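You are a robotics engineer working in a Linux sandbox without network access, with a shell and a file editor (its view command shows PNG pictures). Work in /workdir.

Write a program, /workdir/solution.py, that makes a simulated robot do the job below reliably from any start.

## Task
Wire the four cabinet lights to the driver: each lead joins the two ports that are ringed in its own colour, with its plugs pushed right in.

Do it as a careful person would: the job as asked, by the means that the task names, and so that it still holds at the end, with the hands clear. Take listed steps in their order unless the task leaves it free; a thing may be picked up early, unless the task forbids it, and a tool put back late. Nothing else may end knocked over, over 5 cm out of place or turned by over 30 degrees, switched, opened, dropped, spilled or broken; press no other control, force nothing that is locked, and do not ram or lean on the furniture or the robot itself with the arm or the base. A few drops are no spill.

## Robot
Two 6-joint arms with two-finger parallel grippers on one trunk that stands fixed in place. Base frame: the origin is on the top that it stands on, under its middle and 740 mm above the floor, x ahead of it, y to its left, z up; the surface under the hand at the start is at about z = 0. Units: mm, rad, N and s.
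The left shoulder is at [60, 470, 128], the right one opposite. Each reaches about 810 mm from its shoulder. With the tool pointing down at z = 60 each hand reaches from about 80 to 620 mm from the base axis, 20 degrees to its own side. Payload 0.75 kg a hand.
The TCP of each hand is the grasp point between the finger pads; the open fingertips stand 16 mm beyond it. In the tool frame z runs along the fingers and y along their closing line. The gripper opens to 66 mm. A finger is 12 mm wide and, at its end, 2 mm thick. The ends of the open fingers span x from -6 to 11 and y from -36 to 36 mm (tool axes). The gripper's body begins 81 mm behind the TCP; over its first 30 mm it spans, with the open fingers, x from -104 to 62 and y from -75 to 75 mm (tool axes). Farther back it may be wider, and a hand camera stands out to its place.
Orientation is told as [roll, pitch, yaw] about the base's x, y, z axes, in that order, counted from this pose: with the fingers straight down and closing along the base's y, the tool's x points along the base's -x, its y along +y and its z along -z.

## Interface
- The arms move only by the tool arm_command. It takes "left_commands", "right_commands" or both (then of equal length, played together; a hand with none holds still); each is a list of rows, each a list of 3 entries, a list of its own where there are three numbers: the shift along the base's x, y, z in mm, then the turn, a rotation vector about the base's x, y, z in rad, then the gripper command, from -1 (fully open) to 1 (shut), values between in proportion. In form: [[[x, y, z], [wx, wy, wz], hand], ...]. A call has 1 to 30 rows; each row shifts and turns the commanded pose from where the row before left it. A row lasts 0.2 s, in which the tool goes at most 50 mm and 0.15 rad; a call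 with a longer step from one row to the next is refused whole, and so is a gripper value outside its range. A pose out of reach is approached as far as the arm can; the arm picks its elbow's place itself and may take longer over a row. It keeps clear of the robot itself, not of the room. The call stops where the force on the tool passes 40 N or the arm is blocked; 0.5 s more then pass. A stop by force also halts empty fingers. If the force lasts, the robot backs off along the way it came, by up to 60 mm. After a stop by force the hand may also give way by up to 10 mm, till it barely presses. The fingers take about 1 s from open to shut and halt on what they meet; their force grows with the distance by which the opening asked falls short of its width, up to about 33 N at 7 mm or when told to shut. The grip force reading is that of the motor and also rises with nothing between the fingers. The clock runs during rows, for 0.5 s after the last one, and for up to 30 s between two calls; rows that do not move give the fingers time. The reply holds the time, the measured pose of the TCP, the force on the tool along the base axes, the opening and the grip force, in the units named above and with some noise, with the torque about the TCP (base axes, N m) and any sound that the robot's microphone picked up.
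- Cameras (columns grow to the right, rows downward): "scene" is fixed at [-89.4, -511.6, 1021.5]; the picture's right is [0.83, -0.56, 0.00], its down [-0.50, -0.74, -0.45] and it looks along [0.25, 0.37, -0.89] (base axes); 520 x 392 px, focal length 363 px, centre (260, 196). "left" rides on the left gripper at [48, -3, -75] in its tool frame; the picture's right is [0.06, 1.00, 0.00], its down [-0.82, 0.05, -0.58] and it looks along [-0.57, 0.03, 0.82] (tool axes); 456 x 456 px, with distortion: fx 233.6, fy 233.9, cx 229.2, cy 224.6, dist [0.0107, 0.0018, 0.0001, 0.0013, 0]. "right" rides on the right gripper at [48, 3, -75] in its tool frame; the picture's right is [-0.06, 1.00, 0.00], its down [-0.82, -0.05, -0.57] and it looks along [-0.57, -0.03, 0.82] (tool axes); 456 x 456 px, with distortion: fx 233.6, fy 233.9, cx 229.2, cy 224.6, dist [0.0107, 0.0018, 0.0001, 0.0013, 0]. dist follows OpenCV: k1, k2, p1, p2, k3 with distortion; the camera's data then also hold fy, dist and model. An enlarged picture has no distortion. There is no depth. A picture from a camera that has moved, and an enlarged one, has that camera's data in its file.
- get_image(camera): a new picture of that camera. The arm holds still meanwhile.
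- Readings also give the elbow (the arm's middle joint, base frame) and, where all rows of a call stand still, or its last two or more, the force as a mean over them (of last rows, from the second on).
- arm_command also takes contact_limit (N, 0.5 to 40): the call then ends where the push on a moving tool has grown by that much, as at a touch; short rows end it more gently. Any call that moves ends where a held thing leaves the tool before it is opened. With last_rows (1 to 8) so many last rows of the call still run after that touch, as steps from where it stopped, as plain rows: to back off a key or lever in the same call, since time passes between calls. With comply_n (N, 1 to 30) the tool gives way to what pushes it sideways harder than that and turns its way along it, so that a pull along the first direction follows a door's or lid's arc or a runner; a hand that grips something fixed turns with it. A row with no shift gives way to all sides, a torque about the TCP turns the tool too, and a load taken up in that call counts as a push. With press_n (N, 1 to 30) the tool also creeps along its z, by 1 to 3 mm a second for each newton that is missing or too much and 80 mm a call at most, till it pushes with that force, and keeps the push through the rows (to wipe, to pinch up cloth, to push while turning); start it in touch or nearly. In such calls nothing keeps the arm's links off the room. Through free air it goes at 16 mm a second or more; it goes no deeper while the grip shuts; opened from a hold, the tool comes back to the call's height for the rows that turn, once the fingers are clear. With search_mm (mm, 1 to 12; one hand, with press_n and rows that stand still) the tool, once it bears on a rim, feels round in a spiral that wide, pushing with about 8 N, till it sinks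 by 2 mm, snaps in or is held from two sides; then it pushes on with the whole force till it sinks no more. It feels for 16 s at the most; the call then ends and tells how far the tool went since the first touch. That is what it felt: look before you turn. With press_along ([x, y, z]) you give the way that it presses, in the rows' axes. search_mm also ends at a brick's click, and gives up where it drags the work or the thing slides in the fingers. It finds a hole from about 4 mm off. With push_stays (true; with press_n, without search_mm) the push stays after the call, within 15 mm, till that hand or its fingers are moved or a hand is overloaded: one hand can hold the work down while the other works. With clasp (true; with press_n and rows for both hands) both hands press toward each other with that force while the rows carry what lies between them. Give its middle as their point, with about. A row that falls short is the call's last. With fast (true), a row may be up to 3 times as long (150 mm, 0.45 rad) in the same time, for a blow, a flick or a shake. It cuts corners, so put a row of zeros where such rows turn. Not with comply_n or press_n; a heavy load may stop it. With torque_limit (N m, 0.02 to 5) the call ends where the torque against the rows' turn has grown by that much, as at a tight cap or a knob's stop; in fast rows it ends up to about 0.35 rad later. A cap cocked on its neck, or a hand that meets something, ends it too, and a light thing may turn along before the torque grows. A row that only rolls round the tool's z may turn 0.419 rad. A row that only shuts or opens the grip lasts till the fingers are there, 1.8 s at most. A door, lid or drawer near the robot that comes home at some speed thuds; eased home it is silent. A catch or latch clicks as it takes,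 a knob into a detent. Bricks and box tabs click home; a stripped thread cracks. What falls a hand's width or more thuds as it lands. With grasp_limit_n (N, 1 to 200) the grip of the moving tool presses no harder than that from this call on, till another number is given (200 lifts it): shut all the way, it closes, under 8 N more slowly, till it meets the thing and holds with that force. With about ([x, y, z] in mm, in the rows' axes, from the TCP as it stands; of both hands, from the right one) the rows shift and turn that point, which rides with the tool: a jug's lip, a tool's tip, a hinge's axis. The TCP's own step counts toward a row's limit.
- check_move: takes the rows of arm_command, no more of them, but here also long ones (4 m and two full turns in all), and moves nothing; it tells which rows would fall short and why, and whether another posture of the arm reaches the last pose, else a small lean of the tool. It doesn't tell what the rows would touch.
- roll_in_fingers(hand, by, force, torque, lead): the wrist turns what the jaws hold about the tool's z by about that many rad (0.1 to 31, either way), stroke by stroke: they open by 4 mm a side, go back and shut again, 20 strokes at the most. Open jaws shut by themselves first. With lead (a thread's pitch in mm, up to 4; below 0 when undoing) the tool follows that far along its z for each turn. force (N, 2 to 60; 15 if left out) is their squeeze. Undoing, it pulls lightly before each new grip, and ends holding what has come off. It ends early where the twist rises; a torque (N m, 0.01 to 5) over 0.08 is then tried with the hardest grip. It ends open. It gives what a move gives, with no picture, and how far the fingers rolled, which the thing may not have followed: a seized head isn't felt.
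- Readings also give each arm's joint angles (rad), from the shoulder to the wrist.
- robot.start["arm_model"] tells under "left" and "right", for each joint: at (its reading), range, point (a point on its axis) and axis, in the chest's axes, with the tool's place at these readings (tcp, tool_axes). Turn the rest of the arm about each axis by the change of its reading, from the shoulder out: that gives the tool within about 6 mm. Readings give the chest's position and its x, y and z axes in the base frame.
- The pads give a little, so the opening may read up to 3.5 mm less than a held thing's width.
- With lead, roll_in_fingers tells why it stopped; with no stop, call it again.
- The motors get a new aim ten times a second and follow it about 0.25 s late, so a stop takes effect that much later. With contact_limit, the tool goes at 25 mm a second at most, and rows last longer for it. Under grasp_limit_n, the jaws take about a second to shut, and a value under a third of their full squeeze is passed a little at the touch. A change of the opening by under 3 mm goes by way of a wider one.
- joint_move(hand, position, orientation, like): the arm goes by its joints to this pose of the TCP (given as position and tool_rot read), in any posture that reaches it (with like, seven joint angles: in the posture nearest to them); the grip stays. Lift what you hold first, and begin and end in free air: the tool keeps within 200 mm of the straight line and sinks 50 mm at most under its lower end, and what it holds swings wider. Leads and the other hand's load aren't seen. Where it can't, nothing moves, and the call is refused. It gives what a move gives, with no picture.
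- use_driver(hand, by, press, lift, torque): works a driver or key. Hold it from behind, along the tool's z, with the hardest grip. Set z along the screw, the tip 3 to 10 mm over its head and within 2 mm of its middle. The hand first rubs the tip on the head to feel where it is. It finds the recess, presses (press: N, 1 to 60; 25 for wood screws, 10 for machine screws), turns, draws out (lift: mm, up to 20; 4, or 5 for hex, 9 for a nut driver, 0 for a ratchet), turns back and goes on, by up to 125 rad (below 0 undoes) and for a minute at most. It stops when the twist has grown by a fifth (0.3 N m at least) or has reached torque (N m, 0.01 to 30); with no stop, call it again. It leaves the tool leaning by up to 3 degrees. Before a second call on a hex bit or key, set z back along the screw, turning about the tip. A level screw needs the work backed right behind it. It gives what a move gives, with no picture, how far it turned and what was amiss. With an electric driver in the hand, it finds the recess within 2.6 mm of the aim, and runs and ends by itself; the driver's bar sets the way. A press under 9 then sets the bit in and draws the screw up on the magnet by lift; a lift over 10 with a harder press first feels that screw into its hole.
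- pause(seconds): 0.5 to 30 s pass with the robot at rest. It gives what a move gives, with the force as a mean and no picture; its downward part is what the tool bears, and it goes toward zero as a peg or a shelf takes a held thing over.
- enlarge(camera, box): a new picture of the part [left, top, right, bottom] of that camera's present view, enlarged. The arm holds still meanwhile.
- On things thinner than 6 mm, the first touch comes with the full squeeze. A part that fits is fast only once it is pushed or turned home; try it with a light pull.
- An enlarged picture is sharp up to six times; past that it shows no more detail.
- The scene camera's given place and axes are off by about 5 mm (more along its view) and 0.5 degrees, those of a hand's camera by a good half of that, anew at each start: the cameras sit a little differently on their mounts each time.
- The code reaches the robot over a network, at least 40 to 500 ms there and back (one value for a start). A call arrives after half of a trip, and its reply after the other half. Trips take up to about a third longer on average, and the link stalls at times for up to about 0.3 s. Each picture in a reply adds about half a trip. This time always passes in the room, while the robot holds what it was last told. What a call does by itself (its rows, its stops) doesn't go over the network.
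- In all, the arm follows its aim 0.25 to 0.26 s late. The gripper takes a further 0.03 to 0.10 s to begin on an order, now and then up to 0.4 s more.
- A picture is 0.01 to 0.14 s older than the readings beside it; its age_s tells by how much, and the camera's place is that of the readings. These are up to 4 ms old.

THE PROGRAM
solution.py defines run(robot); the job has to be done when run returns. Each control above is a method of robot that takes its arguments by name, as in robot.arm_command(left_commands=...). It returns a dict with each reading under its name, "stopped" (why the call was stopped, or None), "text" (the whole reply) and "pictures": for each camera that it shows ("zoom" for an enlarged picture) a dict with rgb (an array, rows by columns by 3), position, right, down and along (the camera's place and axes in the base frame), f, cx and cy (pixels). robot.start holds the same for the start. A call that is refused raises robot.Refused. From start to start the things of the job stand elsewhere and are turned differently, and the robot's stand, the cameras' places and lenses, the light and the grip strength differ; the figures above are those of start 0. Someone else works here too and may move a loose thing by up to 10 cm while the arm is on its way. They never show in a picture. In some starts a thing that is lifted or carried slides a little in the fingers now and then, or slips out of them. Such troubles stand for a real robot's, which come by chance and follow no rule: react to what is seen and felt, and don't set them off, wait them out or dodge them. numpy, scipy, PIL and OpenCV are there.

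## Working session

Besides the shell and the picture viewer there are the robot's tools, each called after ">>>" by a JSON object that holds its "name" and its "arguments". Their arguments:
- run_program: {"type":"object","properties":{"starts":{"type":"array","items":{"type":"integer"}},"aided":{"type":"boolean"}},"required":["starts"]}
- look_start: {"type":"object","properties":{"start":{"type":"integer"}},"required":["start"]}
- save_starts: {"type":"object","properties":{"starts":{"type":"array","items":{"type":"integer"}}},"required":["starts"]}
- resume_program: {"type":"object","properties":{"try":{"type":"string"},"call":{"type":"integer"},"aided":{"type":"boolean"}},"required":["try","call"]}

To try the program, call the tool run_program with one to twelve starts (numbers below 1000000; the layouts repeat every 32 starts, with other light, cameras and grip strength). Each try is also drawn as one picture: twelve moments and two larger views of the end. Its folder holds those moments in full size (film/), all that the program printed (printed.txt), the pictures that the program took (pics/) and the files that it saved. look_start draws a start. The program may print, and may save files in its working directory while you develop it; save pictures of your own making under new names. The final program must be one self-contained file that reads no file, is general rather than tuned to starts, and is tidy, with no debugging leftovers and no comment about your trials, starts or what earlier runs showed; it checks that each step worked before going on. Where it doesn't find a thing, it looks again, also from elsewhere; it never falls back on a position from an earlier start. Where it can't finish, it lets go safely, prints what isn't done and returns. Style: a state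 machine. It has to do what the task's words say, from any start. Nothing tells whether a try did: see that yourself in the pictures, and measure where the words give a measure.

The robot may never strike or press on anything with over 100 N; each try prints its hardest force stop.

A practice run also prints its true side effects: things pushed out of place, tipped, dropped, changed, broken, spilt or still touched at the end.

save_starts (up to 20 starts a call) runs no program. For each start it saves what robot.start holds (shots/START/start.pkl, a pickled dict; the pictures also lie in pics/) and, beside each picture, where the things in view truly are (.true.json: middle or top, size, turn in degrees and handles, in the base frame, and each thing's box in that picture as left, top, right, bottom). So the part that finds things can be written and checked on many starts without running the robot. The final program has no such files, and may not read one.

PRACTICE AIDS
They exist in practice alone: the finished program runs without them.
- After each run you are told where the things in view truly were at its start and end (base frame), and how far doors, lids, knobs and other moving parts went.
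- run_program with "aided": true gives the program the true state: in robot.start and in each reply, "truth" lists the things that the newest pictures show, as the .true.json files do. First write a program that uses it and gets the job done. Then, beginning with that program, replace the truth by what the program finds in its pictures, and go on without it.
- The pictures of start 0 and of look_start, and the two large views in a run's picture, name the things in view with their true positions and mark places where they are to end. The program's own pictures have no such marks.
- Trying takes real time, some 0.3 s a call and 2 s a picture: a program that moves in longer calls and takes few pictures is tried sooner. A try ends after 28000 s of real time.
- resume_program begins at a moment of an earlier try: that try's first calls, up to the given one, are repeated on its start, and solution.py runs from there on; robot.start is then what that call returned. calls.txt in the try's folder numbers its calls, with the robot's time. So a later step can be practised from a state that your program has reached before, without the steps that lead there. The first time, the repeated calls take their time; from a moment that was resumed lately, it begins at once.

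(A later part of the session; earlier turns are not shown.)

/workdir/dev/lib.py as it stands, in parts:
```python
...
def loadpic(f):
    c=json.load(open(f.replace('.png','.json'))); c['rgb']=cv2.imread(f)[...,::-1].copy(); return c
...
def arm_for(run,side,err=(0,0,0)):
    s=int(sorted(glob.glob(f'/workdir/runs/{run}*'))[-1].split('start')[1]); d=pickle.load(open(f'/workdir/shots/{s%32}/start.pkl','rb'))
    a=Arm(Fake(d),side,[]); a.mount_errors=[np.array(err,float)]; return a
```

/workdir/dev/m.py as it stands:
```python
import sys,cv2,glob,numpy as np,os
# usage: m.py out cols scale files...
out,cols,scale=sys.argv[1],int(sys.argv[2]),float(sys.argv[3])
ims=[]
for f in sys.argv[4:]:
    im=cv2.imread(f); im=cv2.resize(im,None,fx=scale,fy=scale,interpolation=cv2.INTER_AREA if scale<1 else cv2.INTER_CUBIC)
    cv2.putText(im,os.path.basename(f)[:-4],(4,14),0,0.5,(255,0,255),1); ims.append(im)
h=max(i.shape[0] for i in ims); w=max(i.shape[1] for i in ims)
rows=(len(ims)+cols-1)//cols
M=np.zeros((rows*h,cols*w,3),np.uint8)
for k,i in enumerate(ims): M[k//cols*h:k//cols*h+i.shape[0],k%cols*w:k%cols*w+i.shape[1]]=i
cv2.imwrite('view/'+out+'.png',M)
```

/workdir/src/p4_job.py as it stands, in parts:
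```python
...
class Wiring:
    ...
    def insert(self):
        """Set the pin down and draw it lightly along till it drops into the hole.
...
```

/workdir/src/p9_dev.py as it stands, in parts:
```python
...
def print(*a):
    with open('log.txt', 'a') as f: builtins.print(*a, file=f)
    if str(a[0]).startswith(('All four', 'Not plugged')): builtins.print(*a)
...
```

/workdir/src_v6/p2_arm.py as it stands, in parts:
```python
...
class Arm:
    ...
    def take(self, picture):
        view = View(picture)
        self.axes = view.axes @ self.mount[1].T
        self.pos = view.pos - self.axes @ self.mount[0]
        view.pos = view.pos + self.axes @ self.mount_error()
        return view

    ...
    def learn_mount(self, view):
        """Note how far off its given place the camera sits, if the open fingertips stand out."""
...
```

```bash
cd /workdir; cat src/p1_vision.py; cat src/p1b_panel.py
```

```text
# ---------------------------------------------------------------- pictures

HUES = {"red": (2, 9, 16), "yellow": (50, 14, 22), "green": (128, 22, 40), "blue": (219, 16, 30)}


class View:
    """A picture with its camera, placed in the base frame as the arm reads it."""

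    def __init__(self, picture):
        self.rgb = cv2.GaussianBlur(np.asarray(picture["rgb"], np.float32), (0, 0), 0.7)
        self.pos = np.array(picture["position"], float)
        axes = np.stack([picture["right"], picture["down"], picture["along"]], 1)
        self.axes = Rotation.from_matrix(axes).as_matrix()
        self.focal = np.array([picture["f"], picture.get("fy", picture["f"])], float)
        self.centre = np.array([picture["cx"], picture["cy"]], float) - 0.5
        self.dist = np.array(picture.get("dist", np.zeros(5)), float)
        self.size = np.array(self.rgb.shape[1::-1])
        self._tints = {}

    def depth(self, points):
        return (np.asarray(points) - self.pos) @ self.axes[:, 2]

    def project(self, points):
        local = (np.asarray(points, float) - self.pos) @ self.axes
        xy = np.clip(local[..., :2] / np.maximum(local[..., 2:], 1.0), -2, 2)
        if self.dist.any():
            k1, k2, p1, p2, k3 = self.dist
            x, y = xy[..., 0], xy[..., 1]
            r2 = np.minimum(x * x + y * y, 2.5)
            gain = 1 + r2 * (k1 + r2 * (k2 + r2 * k3))
            xy = np.stack([x * gain + 2 * p1 * x * y + p2 * (r2 + 2 * x * x),
                           y * gain + p1 * (r2 + 2 * y * y) + 2 * p2 * x * y], -1)
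        return xy * self.focal + self.centre

    def rays(self, pixels):
        xy = (np.asarray(pixels, float).reshape(-1, 1, 2) - self.centre) / self.focal
        xy = cv2.undistortPoints(xy, np.eye(3), self.dist)[:, 0]
        return np.c_[xy, np.ones(len(xy))] @ self.axes.T

    def on_level(self, pixels, z):
        rays = self.rays(pixels)
        return self.pos + rays * ((z - self.pos[2]) / np.minimum(rays[:, 2:], -1e-3))

    def shows(self, pixels, margin=2):
        return ((pixels >= margin) & (pixels <= self.size - 1 - margin)).all(-1)

    def pixels_per_mm(self, point):
        return self.focal[0] / max(float(self.depth(point)), 20.0)

    def tint(self, colour):
        """How strongly each pixel has this colour: its saturation, where the hue is right."""
        if colour not in self._tints:
            hue, full, none = HUES[colour]
            hsv = cv2.cvtColor(self.rgb / 255, cv2.COLOR_RGB2HSV)
            off = np.abs((hsv[..., 0] - hue + 180) % 360 - 180)
            gate = np.clip((none - off) / (none - full), 0, 1)
            lit = np.clip((hsv[..., 2] - 0.07) / 0.1, 0, 1)
            self._tints[colour] = (hsv[..., 1] * gate * lit).astype(np.float32)
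        return self._tints[colour]

    def other_tint(self, colour):
        if "not " + colour not in self._tints:
            self._tints["not " + colour] = np.max([self.tint(other) for other in HUES if other != colour], 0)
        return self._tints["not " + colour]

    def whiteness(self):
        """1 where a pixel is light and without colour, 0 where it is dark or coloured."""
        if "white" not in self._tints:
            high, low = self.rgb.max(2), self.rgb.min(2)
            grey = np.clip((0.3 - (high - low) / (high + 1)) / 0.15, 0, 1)
            self._tints["white"] = (grey * np.clip((high - 80) / 60, 0, 1)).astype(np.float32)
        return self._tints["white"]


def sample(image, pixels):
    """Bilinear samples of a picture at an array of pixel positions."""
    shape = pixels.shape[:-1]
    flat = pixels.reshape(-1, 2).astype(np.float32)
    rows = -(-len(flat) // 1024)
    grid = np.zeros((rows * 1024, 2), np.float32)
    grid[:len(flat)] = flat
    out = cv2.remap(image, grid.reshape(rows, 1024, 2), None, cv2.INTER_LINEAR,
                    borderMode=cv2.BORDER_REPLICATE)
    return out.reshape((-1,) + image.shape[2:])[:len(flat)].reshape(shape + image.shape[2:])


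def find_edges(view, colour, pixels, normals, reach, least_tint):
    """Along each outward normal, where the colour ends. Gives the places, whether each is
    a clear edge, and the colour just outside it."""
    step, half = 0.5, 6
    n = int(np.ceil(reach / step))
    along = np.arange(-n - half, n + half + 1) * step
    track = pixels[:, None] + normals[:, None] * along[None, :, None]
    tint = sample(view.tint(colour), track)
    total = np.concatenate([np.zeros((len(pixels), 1)), np.cumsum(tint, 1)], 1)
    mid = np.arange(half, half + 2 * n + 1)
    inside = (total[:, mid] - total[:, mid - half]) / half
    outside = (total[:, mid + half + 1] - total[:, mid + 1]) / half
    fall = inside - outside
    best = np.argmax(fall * (1 - 0.35 * (along[mid] / max(reach, 1)) ** 2), 1)
    index = np.arange(len(pixels))
    coarse = along[mid][best]
    good = (fall[index, best] > min(0.09, 0.6 * least_tint)) & (inside[index, best] > least_tint)

    # The edge itself lies where a pixel is an even mixture of the two sides.
    fine = np.arange(-8, 9) * step
    rgb = sample(view.rgb, pixels[:, None] + normals[:, None] * (coarse[:, None] + fine)[..., None])
    inner, outer = rgb[:, :3].mean(1), rgb[:, -3:].mean(1)
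    across = inner - outer
    share = np.einsum("ijk,ik->ij", rgb - outer[:, None], across) / ((across ** 2).sum(1)[:, None] + 1)
    shift = np.clip(share[:, 2:-2], 0, 1).sum(1) * step - 6.5 * step
    found = pixels + normals * (coarse + np.clip(shift, -2, 2))[:, None]
    return found, good & view.shows(found, 4), outer


def image_normals(view, points, outward, tangents):
    """Unit normals in the picture of a curve in space, on the side of `outward`."""
    base = view.project(points)
    along = unit(view.project(points + 0.1 * tangents) - base)
    normals = np.stack([along[:, 1], -along[:, 0]], 1)
    side = np.sign(((view.project(points + 0.1 * outward) - base) * normals).sum(1))
    return base, normals * side[:, None]


# ---------------------------------------------------------------- plugs

PIN_LENGTH = 9.5
BODY_LENGTH, BODY_RADIUS = 24.0, 6.5
SLEEVE_LENGTH, SLEEVE_RADII = 10.0, (4.4, 2.7)


class Plug:
    """A plug's pose: the middle of the face that the pin stands on, and the way the pin points."""

    def __init__(self, face, axis, quality=0.0):
        self.face, self.axis = np.array(face, float), unit(axis)
        self.quality, self.misfit = quality, 0.5     # the share of its outline that was seen, and how far off in mm

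    def at(self, s):
        return self.face + self.axis * s

    @property
    def tip(self):
        return self.at(PIN_LENGTH)

    @property
    def middle(self):
        return self.at(-BODY_LENGTH / 2)

    @property
    def tail(self):
        return self.at(-BODY_LENGTH - SLEEVE_LENGTH)

    @property
    def dip(self):
        """The angle by which the pin points below the level."""
        return float(np.arcsin(-self.axis[2]))

    @property
    def slant(self):
        """Of a plug in the tool frame: its angle to the tool's x."""
        return float(np.arctan2(self.axis[2], self.axis[0]))

    @property
    def bottom(self):
        rim = BODY_RADIUS * np.cos(self.dip)
        return min(self.tip[2] - 0.3 * rim, self.face[2] - rim, self.at(-BODY_LENGTH)[2] - rim)

    def moved(self, axes, shift):
        return Plug(axes @ self.face + shift, axes @ self.axis, self.quality)


def plug_outline(plug, eye):
    """Points of the coloured part's outline seen from `eye`, with their outward
    directions, tangents and the name of the stretch that each belongs to."""
    a = plug.axis
    offset = eye - plug.face
    ahead = offset @ a
    near = offset - ahead * a
    distance = max(norm(near), 2 * BODY_RADIUS)
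    near = unit(near)
    side = np.cross(a, near)
    parts = []

    def flank(name, s, r):
        for sign in (1, -1):
            k = (r / distance)[:, None]
            out = k * near + sign * np.sqrt(1 - k * k) * side
            parts.append((plug.face + s[:, None] * a + r[:, None] * out, out, np.tile(a, (len(s), 1)), name))

    def rim(name, s, t, sign, way):
        t = t[:, None] / BODY_RADIUS
        c = np.sqrt(1 - t * t)
        points = plug.at(s) + BODY_RADIUS * (sign * c * near + t * side)
        parts.append((points, np.tile(way * a, (len(t), 1)), c * side - sign * t * near, name))

    flank("flank", np.linspace(-1, -23, 23), np.full(23, BODY_RADIUS))
    s = np.linspace(0.3, 0.9, 6)
    flank("sleeve", -BODY_LENGTH - s * SLEEVE_LENGTH, SLEEVE_RADII[0] + s * np.diff(SLEEVE_RADII))
    t = np.array([3.4, 3.9, 4.4, 4.9, 5.3, 5.7])
    rim("front", 0.0, np.r_[t, -t], 1 if ahead < 0 else -1, 1)
    rim("neck", 0.0, np.linspace(-2.6, 2.6, 7), 1, 1)
    t = np.array([5.2, 5.5, 5.8])
    rim("rear", -BODY_LENGTH, np.r_[t, -t], 1 if ahead > -BODY_LENGTH else -1, -1)
    names = np.concatenate([[p[3]] * len(p[0]) for p in parts])
    return [np.concatenate([p[k] for p in parts]) for k in range(3)] + [names]


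def fit_plug(view, colour, guess, prior, reaches, usable=None):
    """Fit a plug's outline to the picture. `prior(plug)` gives further residuals."""
    plug = guess
    for reach in reaches:
        scale = view.pixels_per_mm(plug.middle)
        points, outward, tangents, names = plug_outline(plug, view.pos)
        pixels, normals = image_normals(view, points, outward, tangents)
        found, good, _ = find_edges(view, colour, pixels, normals, max(reach * scale, 1.5), 0.25)
        wanted = view.shows(pixels, 4)
        if (view.pos - plug.face) @ plug.axis > 0:
            wanted &= names != "neck"
        if usable:
            wanted &= usable(points, names)
        under_cable = sample(view.other_tint(colour), pixels - scale * normals) > 0.4
        if under_cable.mean() < 0.4:
            wanted &= ~under_cable
        good &= wanted
        if good.sum() < 10:
            return Plug(plug.face, plug.axis, 0.0)
        across = np.linalg.svd(plug.axis[None])[2][1:]
        tolerance = max(0.5, 0.25 * reach * scale) if reach > 0.7 else 0.5

        def varied(x, base=plug, across=across):
            axis = unit(base.axis + 0.05 * x[3:] @ across)
            return Plug(base.middle + x[:3] + axis * BODY_LENGTH / 2, axis)

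        def misses(x):
            model = view.project(plug_outline(varied(x), view.pos)[0])
            return ((model - found) * normals).sum(1)

        def cost(x):
            miss = misses(x)[good] / tolerance
            return np.r_[np.sign(miss) * np.sqrt(np.log1p(miss ** 2)), prior(varied(x))]

        x = least_squares(cost, np.zeros(5), method="lm", max_nfev=90).x
        close = good & (np.abs(misses(x)) < max(1.0, 0.25 * scale))
        plug = varied(x)
        parts = [wanted & np.isin(names, part) for part in (["flank"], ["sleeve"], ["front", "neck"], ["rear"])]
        plug.quality = np.mean([close[part].mean() for part in parts if part.any()])
        plug.misfit = np.mean(np.where(good, np.minimum(np.abs(misses(x)) / scale, 0.5), 0.5)[wanted])
    return plug


def patch(s_range, t_values, count):
    s, t = np.meshgrid(np.linspace(*s_range, count), t_values)
    return np.stack([s.ravel(), t.ravel()], 1)


PLUG_PATCHES = {
    "front": patch((-11, -2), (-4.5, -2, 2, 4.5), 3),
    "back": patch((-22, -13), (-4.5, -2, 2, 4.5), 3),
    "sleeve": patch((-32, -26), (-1, 1), 3),
    "pin": patch((3, 7), (-1, 1), 3),
    "left": patch((-22, -2), (9, 10.5), 5),
    "right": patch((-22, -2), (-9, -10.5), 5),
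    "waist": patch((-34, -28), (-6.5, 6.5), 3),
}


def plug_candidates(view, colour, level, most=6):
    """Places in the picture that look like a plug lying with its axis at height `level`."""
    tint = view.tint(colour)
    rows, columns = np.nonzero(cv2.erode(tint, np.ones((3, 3), np.uint8)) > 0.3)
    if not len(rows):
        return []
    spots = view.on_level(np.c_[columns, rows], level)
    spots = spots[np.linalg.norm(spots - view.pos, axis=1) < 650]
    spots = np.unique(np.round(spots / [2, 2, 1]), axis=0) * [2, 2, 1]
    if not len(spots):
        return []
    thick = np.sort(sample(tint, view.project(spots[:, None] + circle(4.2, 8))), 1)[:, 1]
    spots = spots[np.argsort(-thick)[:min(int((thick > 0.27).sum()), 2500)]]
    if not len(spots):
        return []

    yaws = np.arange(36) * np.pi / 18
    scores = np.zeros((len(spots), len(yaws)))
    for k, yaw in enumerate(yaws):
        frame = np.stack([heading(yaw), heading(yaw + np.pi / 2)])
        mean = {name: sample(tint, view.project(spots[:, None] + (points + [12, 0]) @ frame)).mean(1)
                for name, points in PLUG_PATCHES.items()}
        body = np.minimum(np.minimum(mean["front"], mean["back"]), mean["sleeve"] * 1.3)
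        around = 0.4 * mean["pin"] + 0.2 * (mean["left"] + mean["right"] + mean["waist"])
        scores[:, k] = body - around
    best = scores.max(1)
    found = []
    while len(found) < most and best.max() > 0.12:
        i = int(np.argmax(best))
        axis = heading(yaws[np.argmax(scores[i])])
        found.append(Plug(spots[i] + 12 * axis, axis, best[i]))
        best[np.linalg.norm(spots - spots[i], axis=1) < 11] = 0
    return found


def refit_plug(view, colour, guess, dips):
    """Fit a loose plug. It may lie flat, or rest on its pin with the cable holding its tail
    up. These look much alike from above, so the fit is started from each of the `dips`."""
    def prior(plug):
        return [(plug.middle[2] - guess.middle[2]) / 12.0, plug.dip / (0.3 if plug.dip > 0 else 0.06)]

    axes = [rot_z(bearing(guess.axis)) @ rot_y(dip)[:, 0] for dip in dips]
    plug = min((fit_plug(view, colour, Plug(guess.middle + axis * BODY_LENGTH / 2, axis), prior, (3.0, 2.0, 1.0, 0.6))
                for axis in axes), key=lambda fit: fit.misfit)
    if sample(view.tint(colour), view.project([plug.at(s) for s in (5, 6.5, 8)])).mean() > 0.4:
        plug.quality *= 0.8
    return plug


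def loose_plugs(view, colour, levels, may_be, expected=()):
    """The loose plugs of a colour in a close picture, the best fit first."""
    guesses = [guess for level in levels for guess in plug_candidates(view, colour, level, 4) if may_be(guess)]
    guesses += expected
    kept = []
    for plug in sorted((refit_plug(view, colour, guess, rad([0, 20])) for guess in guesses), key=lambda p: -p.quality):
        apart = [angle_between(plug.middle - view.pos, k.middle - view.pos) * view.depth(k.middle) for k in kept]
        if plug.quality > 0.5 and min(apart, default=99) > 9:
            kept.append(min(plug, refit_plug(view, colour, plug, rad([12, 36])), key=lambda fit: fit.misfit))
    return [plug for plug in kept if plug.quality > 0.6]

# ---------------------------------------------------------------- ports and panel

RING_OUTER, RING_INNER = 13.0, 6.1
# The ports on the panel (along it, across it, height): the driver's row, then the lights' row.
PORTS = np.array([[u, -50.0, 42.0] for u in (-75, -25, 25, 75)]
                 + [[u, 23.0, 33.5] for u in (-150, -50, 50, 150)])


def ring_scores(view, colour, centres, axes=np.eye(3), size=1.0):
    """How well a ring of this colour on a white ground fits at each of the centres."""
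    def read(image, radius, count):
        return sample(image, view.project(centres[:, None] + circle(radius * size, count) @ axes.T))

    tint = view.tint(colour)
    band = np.minimum(np.minimum(read(tint, 8.0, 16), read(tint, 10.7, 16)), 0.45).mean(1)
    outside = read(view.whiteness(), 14.3, 16).mean(1)
    inside = np.minimum(read(tint, 4.0, 6), 0.45).mean(1)
    return band / 0.45 * (0.3 + 0.7 * outside) * (1 - 0.5 * inside / 0.45)


def fit_rings(view, origin, axes, rings, prior, reaches):
    """Fit the pose of a set of rings, each given as (colour, centre in the set's own frame).
    Gives the pose and, for each ring, the share of its edge that was found in place."""
    spokes = circle(1.0, 36)
    tangents = np.cross(UP, spokes)
    shares = np.zeros(len(rings))
    for reach in reaches:
        model, found, normals, good, owner, scales = [], [], [], [], [], []
        for k, (colour, centre) in enumerate(rings):
            scale = view.pixels_per_mm(origin + axes @ centre)
            for radius, way, every in ((RING_OUTER, 1, 1), (RING_INNER, -1, 2)):
                local = centre + radius * spokes[::every]
                pixels, normal = image_normals(view, origin + local @ axes.T,
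                                               way * spokes[::every] @ axes.T, tangents[::every] @ axes.T)
                edge, clear, beyond = find_edges(view, colour, pixels, normal, max(reach * scale, 1.5), 0.12)
                white = (np.ptp(beyond, axis=1) < 0.3 * beyond.max(1)) & (beyond.max(1) > 90)
                for store, value in ((model, local), (found, edge), (normals, normal), (good, clear & white)):
                    store.append(value)
                owner.append(np.full(len(local), k))
                scales.append(np.full(len(local), scale))
        model, found, normals, good, owner, scales = map(np.concatenate, (model, found, normals, good, owner, scales))
        if good.sum() < 12:
            return origin, axes, np.zeros(len(rings))
        pivot = model[good].mean(0)
        tolerance = np.maximum(0.5, 0.25 * reach * scales) if reach > 0.7 else 0.5

        def varied(x, origin=origin, axes=axes, pivot=pivot):
            turned = turn(0.02 * x[3:]) @ axes
            return origin + axes @ pivot + x[:3] - turned @ pivot, turned

        def misses(x):
            o, a = varied(x)
            return ((view.project(o + model @ a.T) - found) * normals).sum(1)

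        def cost(x):
            miss = (misses(x) / tolerance)[good]
            return np.r_[np.sign(miss) * np.sqrt(np.log1p(miss ** 2)), prior(*varied(x)), 0.01 * x]

        x = least_squares(cost, np.zeros(6), method="lm", max_nfev=120).x
        close = good & (np.abs(misses(x)) < np.maximum(1.0, 0.2 * scales))
        shares = np.array([close[owner == k].mean() for k in range(len(rings))])
        origin, axes = varied(x)
    return origin, axes, shares


class Port:
    def __init__(self, centre, normal, quality):
        self.centre, self.normal, self.quality = centre, normal, quality


def find_port(view, colour, near, normal, radius):
    """The ring of this colour within `radius` mm of `near`, or None."""
    axes = shortest_turn(UP, normal)
    sight = unit(near - view.pos)
    frame = np.linalg.svd(sight[None])[2]
    across = np.arange(-radius, radius + 0.1, 1.2)
    deep = np.arange(-radius, radius + 0.1, 6.0) if radius > 6 else np.array([-3.0, 0.0, 3.0])
    offsets = np.stack(np.meshgrid(deep, across, across), -1).reshape(-1, 3)
    centres = near + offsets[np.linalg.norm(offsets, axis=1) < radius + 2] @ frame
    scores = ring_scores(view, colour, centres, axes)
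    if scores.max() < (0.25 if radius > 12 else 0.12):
        return None

    def prior(_, fitted):
        return np.r_[np.cross(fitted[:, 2], normal) / 0.05, fitted[:, 0] @ axes[:, 1] / 0.001]

    centre, fitted, shares = fit_rings(view, centres[np.argmax(scores)], axes, [(colour, np.zeros(3))],
                                       prior, (2.0, 1.2, 0.7, 0.4))
    return Port(centre, fitted[:, 2], shares[0]) if shares[0] > 0.3 else None


class Panel:
    """The panel's pose and the colour of each of its ports."""

    def __init__(self, origin, axes, colours):
        self.origin, self.axes, self.colours = origin, axes, colours

    def place(self, local):
        return self.origin + np.asarray(local) @ self.axes.T

    def local(self, points):
        return (np.asarray(points) - self.origin) @ self.axes

    def port(self, index):
        return self.place(PORTS[index])


def rings_in(view):
    """The rings that a picture from above shows, as (colour, place, score)."""
    rings = []
    for colour in HUES:
        rows, columns = np.nonzero(view.tint(colour) > 0.3)
        if not len(rows):
            continue
        spots = view.on_level(np.c_[columns, rows], 38.0)
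        spots = spots[np.linalg.norm(spots - view.pos, axis=1) < 600]
        spots = np.unique(np.round(spots / [4, 4, 1]), axis=0) * [4, 4, 1]
        spots = (spots[:, None] + circle(9.0, 8)).reshape(-1, 3)
        spots = np.unique(np.round(spots / [1.5, 1.5, 1]), axis=0) * [1.5, 1.5, 1]
        if not len(spots):
            continue
        scores = np.max([ring_scores(view, colour, spots, size=s) for s in (0.92, 1.0, 1.08)], 0)
        for _ in range(3):
            i = int(np.argmax(scores))
            if scores[i] < 0.3:
                break
            rings.append((colour, spots[i], scores[i]))
            scores[np.linalg.norm(spots - spots[i], axis=1) < 25] = 0
    return rings


def find_panel(view, colours):
    """The panel in a picture from above, or None. `colours` holds the ports' colours if they are
    known; if not, the picture has to show three rings in each row, which settles the fourth."""
    rings = rings_in(view)
    best, best_score = None, 0.0
    places = np.array([r[1] for r in rings])
    flat = np.array([r[1][0] + 1j * r[1][1] for r in rings])
    slots = PORTS[:, 0] + 1j * PORTS[:, 1]
    for (a, b), (i, j) in itertools.product(itertools.combinations(range(len(rings)), 2),
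                                            itertools.permutations(range(len(PORTS)), 2)):
        gain = (flat[b] - flat[a]) / (slots[j] - slots[i])
        if not 0.85 < abs(gain) < 1.18:
            continue
        away = np.abs((flat[a] + (slots - slots[i]) * gain)[:, None] - flat)
        pairs = [(s, r) for s, r in enumerate(away.argmin(1))
                 if away[s, r] < 14 and (not colours or colours[s] == rings[r][0])]
        score = sum(1 - away[s, r] / 40 for s, r in pairs)
        if score > best_score and len(pairs) >= 4 and pairs[0][0] < 4 <= pairs[-1][0]:
            best, best_score = (pairs, np.angle(gain)), score
    if best is None:
        return None
    pairs, yaw = best
    seen, matched = np.array(pairs).T
    axes = rot_z(yaw)
    origin = places[matched].mean(0) - axes @ PORTS[seen].mean(0)
    pixels = view.project(places[matched])

    def prior(o, a):
        return np.r_[np.cross(a[:, 2], UP) / 0.05, o[2] / 15.0]

    def cost(x):
        o, a = origin + x[:3], turn(x[3:]) @ axes
        return np.r_[(view.project(o + PORTS[seen] @ a.T) - pixels).ravel() / 1.5, prior(o, a)]

    x = least_squares(cost, np.zeros(6), loss="soft_l1").x
    origin, axes, shares = fit_rings(view, origin + x[:3], turn(x[3:]) @ axes,
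                                     [(rings[r][0], PORTS[s]) for s, r in pairs], prior, (2.5, 1.5, 0.7))
    if (shares > 0.3).sum() < 4:
        return None
    if not colours:
        shown, colours = {s: rings[r][0] for (s, r), share in zip(pairs, shares) if share > 0.3}, []
        for row in (range(4), range(4, 8)):
            unseen = sorted(set(HUES) - {shown.get(s) for s in row})
            if len(unseen) > 1 or len(unseen) != sum(s not in shown for s in row):
                return None
            colours += [shown.get(s) or unseen[0] for s in row]
    return Panel(origin, axes, colours)


def may_be_empty(view, colour, centre):
    """Whether a wide picture shows a port's ring with little of its colour in the middle."""
    middle = sample(view.tint(colour), view.project(centre + np.vstack([circle(1.5, 4), circle(4.0, 12)])))
    return ring_scores(view, colour, centre[None])[0] > 0.45 and (middle > 0.25).mean() < 0.4


def socket_share(view, port):
    """How much of the bare metal rim of a port's socket a close picture shows."""
    rim = port.centre + circle(5.0, 24) @ shortest_turn(UP, port.normal).T
    return (sample(view.whiteness(), view.project(rim)) > 0.4).mean()


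def foot_gap(view, colour, port):
    """How wide a strip of metal shows between a port's ring and its plug, in mm: none if the plug
    is right in. Infinite if the port is empty, and None if the picture can't tell."""
    axes = shortest_turn(UP, port.normal)
    eye = (view.pos - port.centre) @ axes
    elevation = np.pi / 2 - angle_between(eye, UP)
    foot = port.centre + BODY_RADIUS * np.array([heading(bearing(eye) + a) for a in rad(range(-40, 41, 10))]) @ axes.T

    def read(image, heights):
        return sample(image, view.project(foot[:, None] + np.outer(heights, port.normal)))

    body = np.median(read(view.tint(colour), [9, 14, 19]), 0).min()
    if body < 0.25:
        return np.inf if elevation > rad(20) and socket_share(view, port) > 0.6 else None
    heights = np.arange(-2.5, 7.0, 0.1)
    tint = read(view.tint(colour), heights)[read(view.other_tint(colour), heights).max(1) < 0.2]
    if len(tint) < 5 or not rad(10) < elevation < rad(55):
        return None
    bridged = cv2.morphologyEx(tint, cv2.MORPH_CLOSE, np.ones((1, 25), np.uint8))
    bare = (tint < 0.3 * body) & (heights > -0.5) & (heights < 3)
    lack = np.maximum(1 - tint / np.maximum(bridged, 0.05), bare)[:, (heights > -1.5) & (heights < 4)]
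    return 0.1 * float(np.median((lack * (lack > 0.12)).sum(1)))
```

```bash
cd /workdir; ls; ls dev; ls tries 2>/dev/null | tail -20; cat dev/lib.py; cat dev/mp.sh dev/sum.sh dev/brief.sh dev/cplog.sh
```

```text
__pycache__
dev
pics
runs
shots
solution.py
src
src_old
src_v2
src_v3
src_v4
src_v5
src_v5b
src_v6
start0
view
again_024.pkl
againset.py
base.py
brief.sh
build.sh
cplog.sh
e1.py
e2.py
e3.py
e4.py
e5.py
e6.py
ecommon.py
ed.py
exam_024.pkl
exam_026.pkl
exam_all.pkl
examset.py
heldset.py
kin.py
last.sh
lib.py
log.sh
m.py
mont.py
mp.sh
pics.sh
ports_024.pkl
portset.py
pushstat.py
second.py
spy.py
stat2.py
sum.sh
t1.py
t10.py
t11.py
t12.py
t13.py
t14.py
t15.py
t16.py
t17.py
t18.py
t19.py
t2.py
t20.py
t21.py
t22.py
t23.py
t24.py
t25.py
t26.py
t27.py
t28.py
t29.py
t3.py
t30.py
t31.py
t32.py
t33.py
t34.py
t35.py
t4.py
t40.py
t41.py
t42.py
t5.py
t6.py
t7.py
t8.py
t9.py
x1.py
x2.py
x3.py
x4.py
x5.py
zs.py
import sys,glob,json,pickle,time,os
exec("".join(open(f).read() for f in sorted(glob.glob("/workdir/src/p[0-8]*.py"))),globals())
np.set_printoptions(precision=2,suppress=True,linewidth=200)
def loadpic(f):
    c=json.load(open(f.replace('.png','.json'))); c['rgb']=cv2.imread(f)[...,::-1].copy(); return c
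def loadview(f): return View(loadpic(f))
def canvas(v,k=2): return cv2.resize(np.clip(v.rgb,0,255).astype(np.uint8),None,fx=k,fy=k,interpolation=cv2.INTER_CUBIC)
def dots(im,px,col=(255,0,255),k=2,r=1):
    for p in np.asarray(px).reshape(-1,2): cv2.circle(im,(int((p[0]+.5)*k*16-8),int((p[1]+.5)*k*16-8)),r*16,col,-1,cv2.LINE_AA,4)
def mont(ims,cols,path='view/a.png',scale=1):
    h=max(i.shape[0] for i in ims); w=max(i.shape[1] for i in ims); rows=(len(ims)+cols-1)//cols
    M=np.zeros((rows*h,cols*w,3),np.uint8)
    for k,i in enumerate(ims): M[k//cols*h:k//cols*h+i.shape[0],k%cols*w:k%cols*w+i.shape[1]]=i
    if scale!=1: M=cv2.resize(M,None,fx=scale,fy=scale,interpolation=cv2.INTER_AREA)
    cv2.imwrite('/workdir/'+path,M[...,::-1])
class Fake:
    def __init__(s,start): s.start=start
def fake_arm(side,view,start=0,shift=np.zeros(3)):
    """arm whose tool pose is derived from a view's camera pose"""
    d=pickle.load(open(f'/workdir/shots/{start%32}/start.pkl','rb')); a=Arm(Fake(d),side); v0=View(d['pictures'][side])
    Rct=a.axes.T@v0.axes; c=a.axes.T@(v0.pos-a.pos)
    a.axes=view.axes@Rct.T; a.pos=view.pos-a.axes@c; view.pos=view.pos+a.axes@shift; return a
def pics(run): 
    R=sorted(glob.glob(f'/workdir/runs/{run}*'))[-1]; return [None]+sorted(glob.glob(R+'/pics/*.png'))[3:]
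def arm_for(run,side,err=(0,0,0)):
    s=int(sorted(glob.glob(f'/workdir/runs/{run}*'))[-1].split('start')[1]); d=pickle.load(open(f'/workdir/shots/{s%32}/start.pkl','rb'))
    a=Arm(Fake(d),side,[]); a.mount_errors=[np.array(err,float)]; return a
#!/bin/bash
# mp.sh cols scale run:pic,pic run:pic ...
cd /workdir; c=$1; s=$2; shift 2; F=""
for a in "$@"; do R=$(ls -d runs/${a%%:*} | tail -1); L=($(ls -v $R/pics/*.png | tail -n +4)); for k in $(echo ${a##*:} | tr , ' '); do F="$F ${L[$((k-1))]}"; done; done
python3 dev/m.py a $c $s $F
#!/bin/bash
# sum.sh runprefix : one block a start with the notable events
cd /workdir; for R in runs/$1*; do
echo "## $R: $(grep -c SEATED $R/printed.txt) seated, $(grep -c '== lay_down' $R/printed.txt) lay, $(grep -c "heard: pop" $R/printed.txt) pop, $(grep -c "heard: thud" $R/printed.txt) thud; $(grep -E 'All four|Not plugged' $R/printed.txt)"
awk '/^== /{last=$0} /^Setback|^Not at rest|Traceback|Error/{print "   " NR ": " last " | " $0}' $R/printed.txt | cut -c1-150 | head -${N:-7}; done
#!/bin/bash
# brief.sh run from to : compact log
cd /workdir; R=$(ls -d runs/$1* | tail -1)
sed -n "${2:-1},${3:-9999}p" $R/printed.txt | grep -v "^   mount" | sed -E "s/'stopped in row [0-9]+ \((left|right) hand\): it sank.*//; s/the (left|right) tool went since the first touch/went/; s/Plug\(//g; s/ held \[[^]]*\]//; s/ +/ /g; s/\[ /[/g; s/\.[0-9]([] ])/\1/g; s/\.([] ])/\1/g" | cut -c1-${W:-130}
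#!/bin/bash
cd /workdir; for R in runs/$1*; do f=$(find $R -name log.txt | head -1); [ -n "$f" ] && cp $f $R/printed.txt; done
```

```bash
cd /workdir; ls runs | tail -30; dev/brief.sh 032_start115 1 30; grep -n "mount" runs/032*115/printed.txt | head; for R in runs/02[4-8]* runs/032*; do echo "$R $(grep -E '^== find|^   mount' $R/printed.txt | awk '/^== find/{s=$5} /mount/{printf "%s:%s ", substr(s,1,1), $NF}' | cut -c1-110)"; done
```

```text
026_start8
027_start20
027_start21
028_start22
028_start23
028_start24
028_start25
028_start26
028_start27
028_start28
028_start29
028_start30
028_start31
028_start38
028_start39
029_start26
030_start26
031_start26
032_start101
032_start104
032_start105
032_start106
032_start108
032_start109
032_start110
032_start111
032_start115
032_start97
032_start98
032_start99
== start t0 pic0 left None None
== survey t8 pic0 left None None
 panel (array([301.5, 36.7, 0]), -75, 'yrbgrygb')
== choose t13 pic1 left None None
== find t13 pic1 left red 1
 spot red [[384 492 -1] brg -118 dip 2 q1.00 m0.04), [422 471 -2] brg -118 dip 3 q1.00 m0.05)]
== approach t19 pic3 left red 1
 again [422 466 0] brg -119 dip 4 q1.00 m0.04) tool [428 489 84]
 hold False [0 -35] room 16
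== grasp t29 pic4 left red 1
 again [421 464 2] brg -119 dip 4 q1.00 m0.05) tool [430 482 32 ]
 hold False [0 -35] room 18
 again [421 464 3 ] brg -119 dip 4 q1.00 m0.04) tool [430 483 12]
 hold False [0 -35] room 19
 again [421 463 2] brg -119 dip 3 q1.00 m0.04) tool [430 483 12]
 hold False [0 -35] room 19
 grip ang 38 ahead 5 q1.00 True
== carry t38 pic8 left red 1
 grip ang 38 ahead 6 q0.98 True
== align t47 pic9 left red 1
 port [239 47 41] q1.00 off along 3 across 0 h 32 az 90 ang 38 ahead 6 q0.98
 port [236 50 39] q0.93 off along -1 across -2 h 22 az 90 ang 38 ahead 6 q0.96
 port [236 51 39 ] q0.78 off along 1 across -1 h 4 az 90 ang 38 ahead 6 q0.88
 port [236 51 38] q0.72 off along 1 across -1 h 3 az 90 ang 38 ahead 6 q0.98
 port [236 50 38] q0.80 off along 1 across -0 h 4 az 90 ang 38 ahead 6 q0.98
== insert t57 pic14 left red 1
 port [236 51 38] q0.65 off along -0 across 0 h -1 az 90 ang 38 ahead 6 q0.88
 port [236 51 38] q0.63 off along -1 across 0 h -2 az 90 ang 38 ahead 5 q0.88
 port [236 51 39 ] q0.63 off along -1 across 0 h -3 az 90 ang 38 ahead 5 q0.88
6:   mount [array([2.6, 1.5, 2.3])] 1
56:   mount [array([2.8, 1.6, 2.1])] 2
104:   mount [] 0
runs/024_start0 :1 :0 l:2 l:3 r:1 r:1 r:2 r:2 r:2 l:4 l:5 l:6 r:2 r:2 l:6 l:6 l:7 r:2 r:2 l:8 
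runs/024_start1 :1 :1 l:2 l:3 r:1 r:2 r:3 r:3 l:4 l:5 l:6 l:6 l:7 r:4 r:4 r:5 r:6 r:7 r:8 r:9 r:9 r:10 r:11 r:12 r:13 r:13 r:1
runs/024_start10 :1 :1 l:2 l:3 r:1 r:2 r:3 r:4 l:4 l:5 l:6 l:7 l:8 l:9 l:9 l:9 l:10 r:5 r:6 l:11 
runs/024_start11 :1 :1 l:2 l:3 r:2 r:3 r:4 r:4 r:4 r:5 r:6 r:7 r:8 l:3 l:3 r:9 r:10 
runs/024_start12 :1 :0 l:2 l:3 r:1 r:2 r:2 r:2 l:4 l:5 
runs/024_start13 :1 :1 
runs/024_start2 :1 :1 l:2 l:3 r:2 r:3 r:4 r:4 r:5 l:4 l:5 l:6 l:7 
runs/024_start3 :1 :1 l:2 l:2 l:3 l:4 l:5 l:6 l:6 l:6 l:6 l:6 l:6 l:7 l:7 l:8 l:9 l:10 l:11 l:12 r:2 r:3 l:13 l:14 l:14 l:15 r
runs/024_start4 :1 :0 l:2 l:3 r:1 r:1 r:2 r:3 r:3 l:3 l:4 l:4 l:4 l:5 r:4 r:5 r:6 l:5 l:6 l:6 l:6 l:7 
runs/024_start5 :1 :0 l:2 l:3 r:1 r:2 r:2 r:3 r:4 r:4 r:5 r:5 r:5 l:3 l:4 l:5 l:6 l:7 l:8 l:8 l:9 l:9 l:10 r:5 r:5 r:6 r:6 r:6
runs/024_start8 :1 :1 l:2 l:2 r:1 r:2 r:2 r:2 r:3 l:2 l:3 l:4 l:4 l:4 l:5 r:4 r:5 r:6 r:7 r:8 r:9 r:10 r:10 l:5 l:6 l:6 l:6 
runs/024_start9 :0 :1 l:1 l:2 r:2 r:3 r:3 r:3 r:3 r:3 
runs/025_start0 
runs/026_start0 l:1 l:2 r:1 r:2 r:3 r:4 r:5 r:6 l:3 l:4 l:4 l:4 l:4 l:5 r:7 l:6 r:8 l:7 l:8 l:8 
runs/026_start1 l:1 l:2 l:2 r:1 r:2 r:3 r:3 l:3 l:4 
runs/026_start11 l:1 l:2 r:1 r:2 r:3 r:3 l:3 l:4 
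runs/026_start14 l:0 l:1 r:1 r:1 r:2 r:3 r:3 r:4 r:5 r:6 r:7 r:8 r:8 r:8 r:9 r:10 r:10 l:1 l:1 r:10 r:11 r:12 r:13 r:13 r:14 r:
runs/026_start15 l:1 l:2 r:0 r:1 r:2 r:3 r:4 l:3 l:4 l:5 l:6 l:7 l:8 l:8 l:9 l:10 l:11 l:12 l:13 l:14 l:14 l:15 l:16 l:17 l:17 
runs/026_start16 l:1 l:1 l:2 l:3 r:1 r:2 r:3 r:4 r:4 l:4 l:5 l:6 l:7 
runs/026_start17 l:1 l:2 l:3 r:0 r:1 r:2 r:2 l:4 l:5 
runs/026_start18 l:1 l:2 r:1 r:2 r:3 r:3 l:3 l:4 
runs/026_start19 l:1 l:2 r:1 r:2 r:3 r:4 r:4 r:4 r:4 r:5 r:5 r:5 r:5 r:6 r:7 r:7 l:3 l:3 l:4 l:5 l:6 l:6 l:6 l:6 l:6 l:7 r:7 r:
runs/026_start4 l:1 l:2 l:3 r:1 r:2 r:3 r:4 r:5 l:3 l:4 
runs/026_start5 l:1 l:1 r:1 r:1 r:2 r:3 l:1 l:2 
runs/026_start8 l:1 l:2 r:1 r:2 r:3 r:4 r:5 l:3 l:4 
runs/027_start20 l:1 l:2 r:1 r:2 r:3 r:4 r:4 l:3 l:3 l:4 l:5 
runs/027_start21 l:1 l:2 l:3 r:1 r:2 r:3 r:3 l:4 l:5 
runs/028_start22 l:1 l:2 r:1 r:2 r:3 r:3 l:3 l:3 l:4 l:4 
runs/028_start23 l:1 l:1 l:2 r:1 r:2 r:3 r:4 l:3 l:4 
runs/028_start24 l:1 l:2 r:1 r:2 r:3 r:4 r:4 l:3 l:4 
runs/028_start25 l:1 l:2 l:3 l:4 r:1 r:2 r:3 r:4 l:4 l:5 
runs/028_start26 l:0 l:0 l:1 r:1 r:2 r:3 r:3 l:1 l:1 
runs/028_start27 l:1 l:1 r:1 r:2 r:3 r:4 r:5 l:2 l:2 
runs/028_start28 l:1 l:2 r:1 r:2 r:2 r:3 r:4 r:4 r:5 r:6 l:2 l:3 
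runs/028_start29 l:1 l:2 r:1 r:1 r:2 r:3 l:3 l:4 
runs/028_start30 l:0 l:1 r:1 r:2 r:3 r:4 l:1 l:2 l:3 
runs/028_start31 l:1 l:2 r:1 r:2 r:3 r:4 l:3 l:4 
runs/028_start38 l:1 l:1 l:2 r:1 r:2 r:3 r:4 r:5 l:2 l:3 
runs/028_start39 l:1 l:2 r:1 r:2 r:3 r:3 r:3 r:3 r:3 r:4 r:5 r:5 r:5 l:2 l:3 
runs/032_start101 l:1 l:2 r:1 r:2 r:2 r:3 r:3 r:4 r:5 l:3 l:4 l:5 l:6 l:6 r:5 l:6 l:7 
runs/032_start104 l:1 l:2 l:3 l:4 r:1 r:2 r:3 r:4 r:4 l:5 l:6 l:7 
runs/032_start105 l:0 l:1 l:2 l:3 r:1 r:2 r:3 r:4 l:4 l:5 
runs/032_start106 l:1 l:2 r:1 r:1 r:1 r:2 r:3 r:4 r:5 r:5 r:6 l:3 l:4 
runs/032_start108 l:1 l:2 r:0 r:1 r:2 r:2 l:3 l:4 
runs/032_start109 l:1 l:2 r:1 r:2 r:2 r:2 l:3 l:4 
runs/032_start110 l:0 l:1 r:1 r:2 r:3 r:4 r:4 l:2 l:3 
runs/032_start111 l:1 l:2 r:1 r:2 r:2 r:3 l:3 l:4 l:5 l:6 
runs/032_start115 l:1 l:2 r:0 
runs/032_start97 l:1 l:2 l:2 r:1 r:2 r:3 r:4 r:4 l:3 l:3 
runs/032_start98 l:1 l:2 r:1 r:2 r:3 r:4 l:3 l:4 
runs/032_start99 l:1 l:2 l:3 l:4 r:1 r:2 r:3 r:3 l:4 l:5 l:5 l:6 l:7 l:8 l:8 l:9 l:10 l:11 l:12 l:12 
```

```bash
cd /workdir; cat > dev/t43.py <<'EOF'
import sys; sys.path.insert(0,'dev')
from lib import *
# all wide pictures: learn_mount success
for R in sorted(glob.glob('/workdir/runs/028*')+glob.glob('/workdir/runs/032*')):
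    run=os.path.basename(R)
    fs=sorted(glob.glob(R+'/pics/*.png'), key=lambda f:int(os.path.basename(f).split('_')[0]))
    for side in ('left','right'):
        out=[];errs=[]
        for f in fs:
            if not f.endswith('_'+side+'.png'): continue
            a=arm_for(run,side); a.mount_errors=[]; a.gap=66.1
            v=a.take(loadpic(f)); a.learn_mount(v)
            out.append('+' if a.mount_errors else '.'); errs+=a.mount_errors
        e=np.array(errs)
        print(run,side[0],''.join(out),np.median(e,0) if len(e) else None, np.abs(e-np.median(e,0)).max(0) if len(e) else None, np.abs(e[0]-np.median(e,0)))
EOF
python3 dev/t43.py; ls runs/032_start115/pics | head -8
```

```text
028_start22 l ++++++.++.+...+. [-1.06  0.23 -3.25] [0.31 0.26 1.21] [0.05 0.19 0.1 ]
028_start22 r .++++.+... [2.57 2.12 0.35] [0.18 0.1  0.3 ] [0.08 0.04 0.18]
028_start23 l +.+++.+++++++..+++. [-0.36 -1.64  0.14] [0.33 0.16 0.82] [0.02 0.05 0.1 ]
028_start23 r +.+++++++++ [ 2.25  0.63 -2.87] [1.81 1.13 2.26] [0.01 0.01 0.04]
028_start24 l +.+++++++++++++. [-0.42 -1.19  0.61] [0.32 0.14 0.55] [0.01 0.05 0.04]
028_start24 r +.++.+.+... [  2.31   2.61 -10.41] [0.22 0.26 0.69] [0.22 0.26 0.69]
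028_start25 l +++++++...+++...++++ [-1.66 -2.37 -4.15] [1.07 1.   3.15] [0.05 0.06 0.1 ]
028_start25 r +++++++.++++.+ [-4.1   1.13 -0.75] [0.15 0.19 0.49] [0.05 0.07 0.09]
028_start26 l +..+.++..+.++...++++ [-0.47  1.29 -1.8 ] [0.24 0.15 0.42] [0.11 0.01 0.28]
028_start26 r ..+++++..++++..... [ 7.31 -1.74 -1.93] [0.29 0.17 0.58] [0.03 0.   0.15]
028_start27 l ++.++.+++..+++... [1.05 2.79 0.31] [0.37 0.22 0.84] [0. 0. 0.]
028_start27 r +++++++++++ [-0.69 -1.29 -0.56] [0.16 0.17 0.71] [0.   0.   0.04]
028_start28 l +.++++..+++.+++++ [ 0.52 -1.98  1.12] [0.41 0.1  0.7 ] [0.05 0.06 0.09]
028_start28 r +.++.+.+..+.++... [ 5.49  1.29 -6.71] [0.28 0.13 0.68] [0.09 0.05 0.01]
028_start29 l +.++++.+.++.+.+. [3.24 1.44 0.12] [0.38 0.21 0.55] [0.16 0.   0.17]
028_start29 r ..+...+++. [ 1.07  1.56 -3.4 ] [1.95 1.24 4.14] [0.11 0.15 0.19]
028_start30 l +.+.++++.+++++++...+ [ 3.19 -2.59 -1.64] [0.49 0.51 1.47] [0.16 0.01 0.1 ]
028_start30 r +++++...+. [-3.5   0.75  0.1 ] [0.34 0.19 0.76] [0.03 0.02 0.12]
028_start31 l +.+.+..+++.+.+++++ [ 3.35  0.56 -0.91] [0.43 0.17 0.8 ] [0.24 0.12 0.01]
028_start31 r +.+++++++++ [ 0.69  0.62 -1.42] [0.31 0.07 0.62] [0.01 0.   0.09]
028_start38 l ++++.+++..+++.++++ [-0.34  0.02  3.26] [0.34 0.11 0.42] [0.01 0.04 0.02]
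028_start38 r +.++.+.+.++ [-2.32 -2.28  0.22] [0.25 0.18 0.42] [0.02 0.1  0.42]
028_start39 l +++++++.+++++..+ [ 1.27 -0.49 -0.26] [4.46 3.5  8.71] [0.12 0.12 0.25]
028_start39 r +.++++++....+++++ [-4.31 -3.42 -0.89] [0.35 0.28 0.65] [0.06 0.15 0.65]
032_start101 l +.+++++.+++.....++. [2.57 0.1  1.5 ] [1.2  0.41 1.43] [0.09 0.   0.  ]
032_start101 r +.+.+..++.++++..++..+++. [ 3.13 -1.87 -5.47] [1.42 0.75 1.97] [0.12 0.06 0.23]
032_start104 l +.+++++++++++++++++.+ [-3.48 -2.33  3.51] [1.67 1.91 4.6 ] [0.05 0.02 0.11]
032_start104 r +.+++++++.+ [ 0.66  1.92 -0.51] [0.36 0.57 1.33] [0.15 0.1  0.49]
032_start105 l +++..+.+++.++++..+.++ [ 2.37  0.48 -4.48] [0.31 0.22 0.72] [0.06 0.05 0.06]
032_start105 r .++++++++++ [-1.24  0.31  1.84] [1.04 1.05 2.58] [0.01 0.2  0.52]
032_start106 l +.++++.+++++..++.. [-2.34  1.01  0.46] [0.39 0.15 0.41] [0.08 0.04 0.11]
032_start106 r ++++.++++++.+++++ [ 4.76  0.03 -2.82] [0.2  0.18 0.82] [0.02 0.05 0.18]
032_start108 l +++++++++++.++...+. [ 1.03  1.51 -1.17] [0.38 0.21 0.75] [0.28 0.   0.13]
032_start108 r ++..++++.+++++++ [-1.88 -2.34 -1.88] [0.43 0.94 2.  ] [0.02 0.05 0.1 ]
032_start109 l +.++++++++++....+..+ [ 1.68 -1.15 -1.77] [0.39 0.23 1.07] [0.06 0.   0.04]
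032_start109 r +++.++...++ [-2.75  0.49 -1.17] [0.2  0.19 0.69] [0.07 0.01 0.  ]
032_start110 l +.+++..+.++.+..+.. [0.74 0.2  1.66] [0.23 0.13 0.59] [0.   0.01 0.14]
032_start110 r ++++++.+... [3.14 0.13 1.17] [0.21 0.12 0.26] [0.04 0.   0.04]
032_start111 l +++.+++++++++++.++ [ 0.8  -1.56 -0.03] [0.61 0.4  0.86] [0.07 0.05 0.  ]
032_start111 r +.+++..++.+ [ 2.55  2.   -1.92] [2.08 1.54 3.94] [0.13 0.   0.25]
032_start115 l +.++++ [1.48 2.33 2.17] [0.09 0.26 0.31] [0.   0.   0.12]
032_start115 r +.. [ 1.12 -2.67  0.13] [0. 0. 0.] [0. 0. 0.]
032_start97 l +.++++.+++..+.... [ 4.91 -1.22 -1.53] [0.18 0.18 1.1 ] [0.03 0.   0.28]
032_start97 r +++++.++++.. [ 0.6   0.88 -0.36] [0.29 0.23 1.22] [0.17 0.02 0.24]
032_start98 l ..+.+++++++.+..++++ [-3.17  2.57  4.16] [1.22 1.18 2.98] [0.24 0.   0.3 ]
032_start98 r +.+++++++++ [ 0.36 -0.57 -4.07] [0.14 0.17 0.75] [0.14 0.17 0.27]
032_start99 l ++++++++..++.+..+++++..++++++++.++++++++++ [-1.5  -0.49 -3.79] [1.19 0.46 1.59] [0.05 0.11 0.07]
032_start99 r +.+++++..+...+.++++++.+++ [ 1.18  0.89 -5.6 ] [0.41 0.17 1.15] [0.02 0.16 0.  ]
000_left.json
000_left.png
000_right.json
000_right.png
000_scene.json
000_scene.png
012_left.json
012_left.png
```

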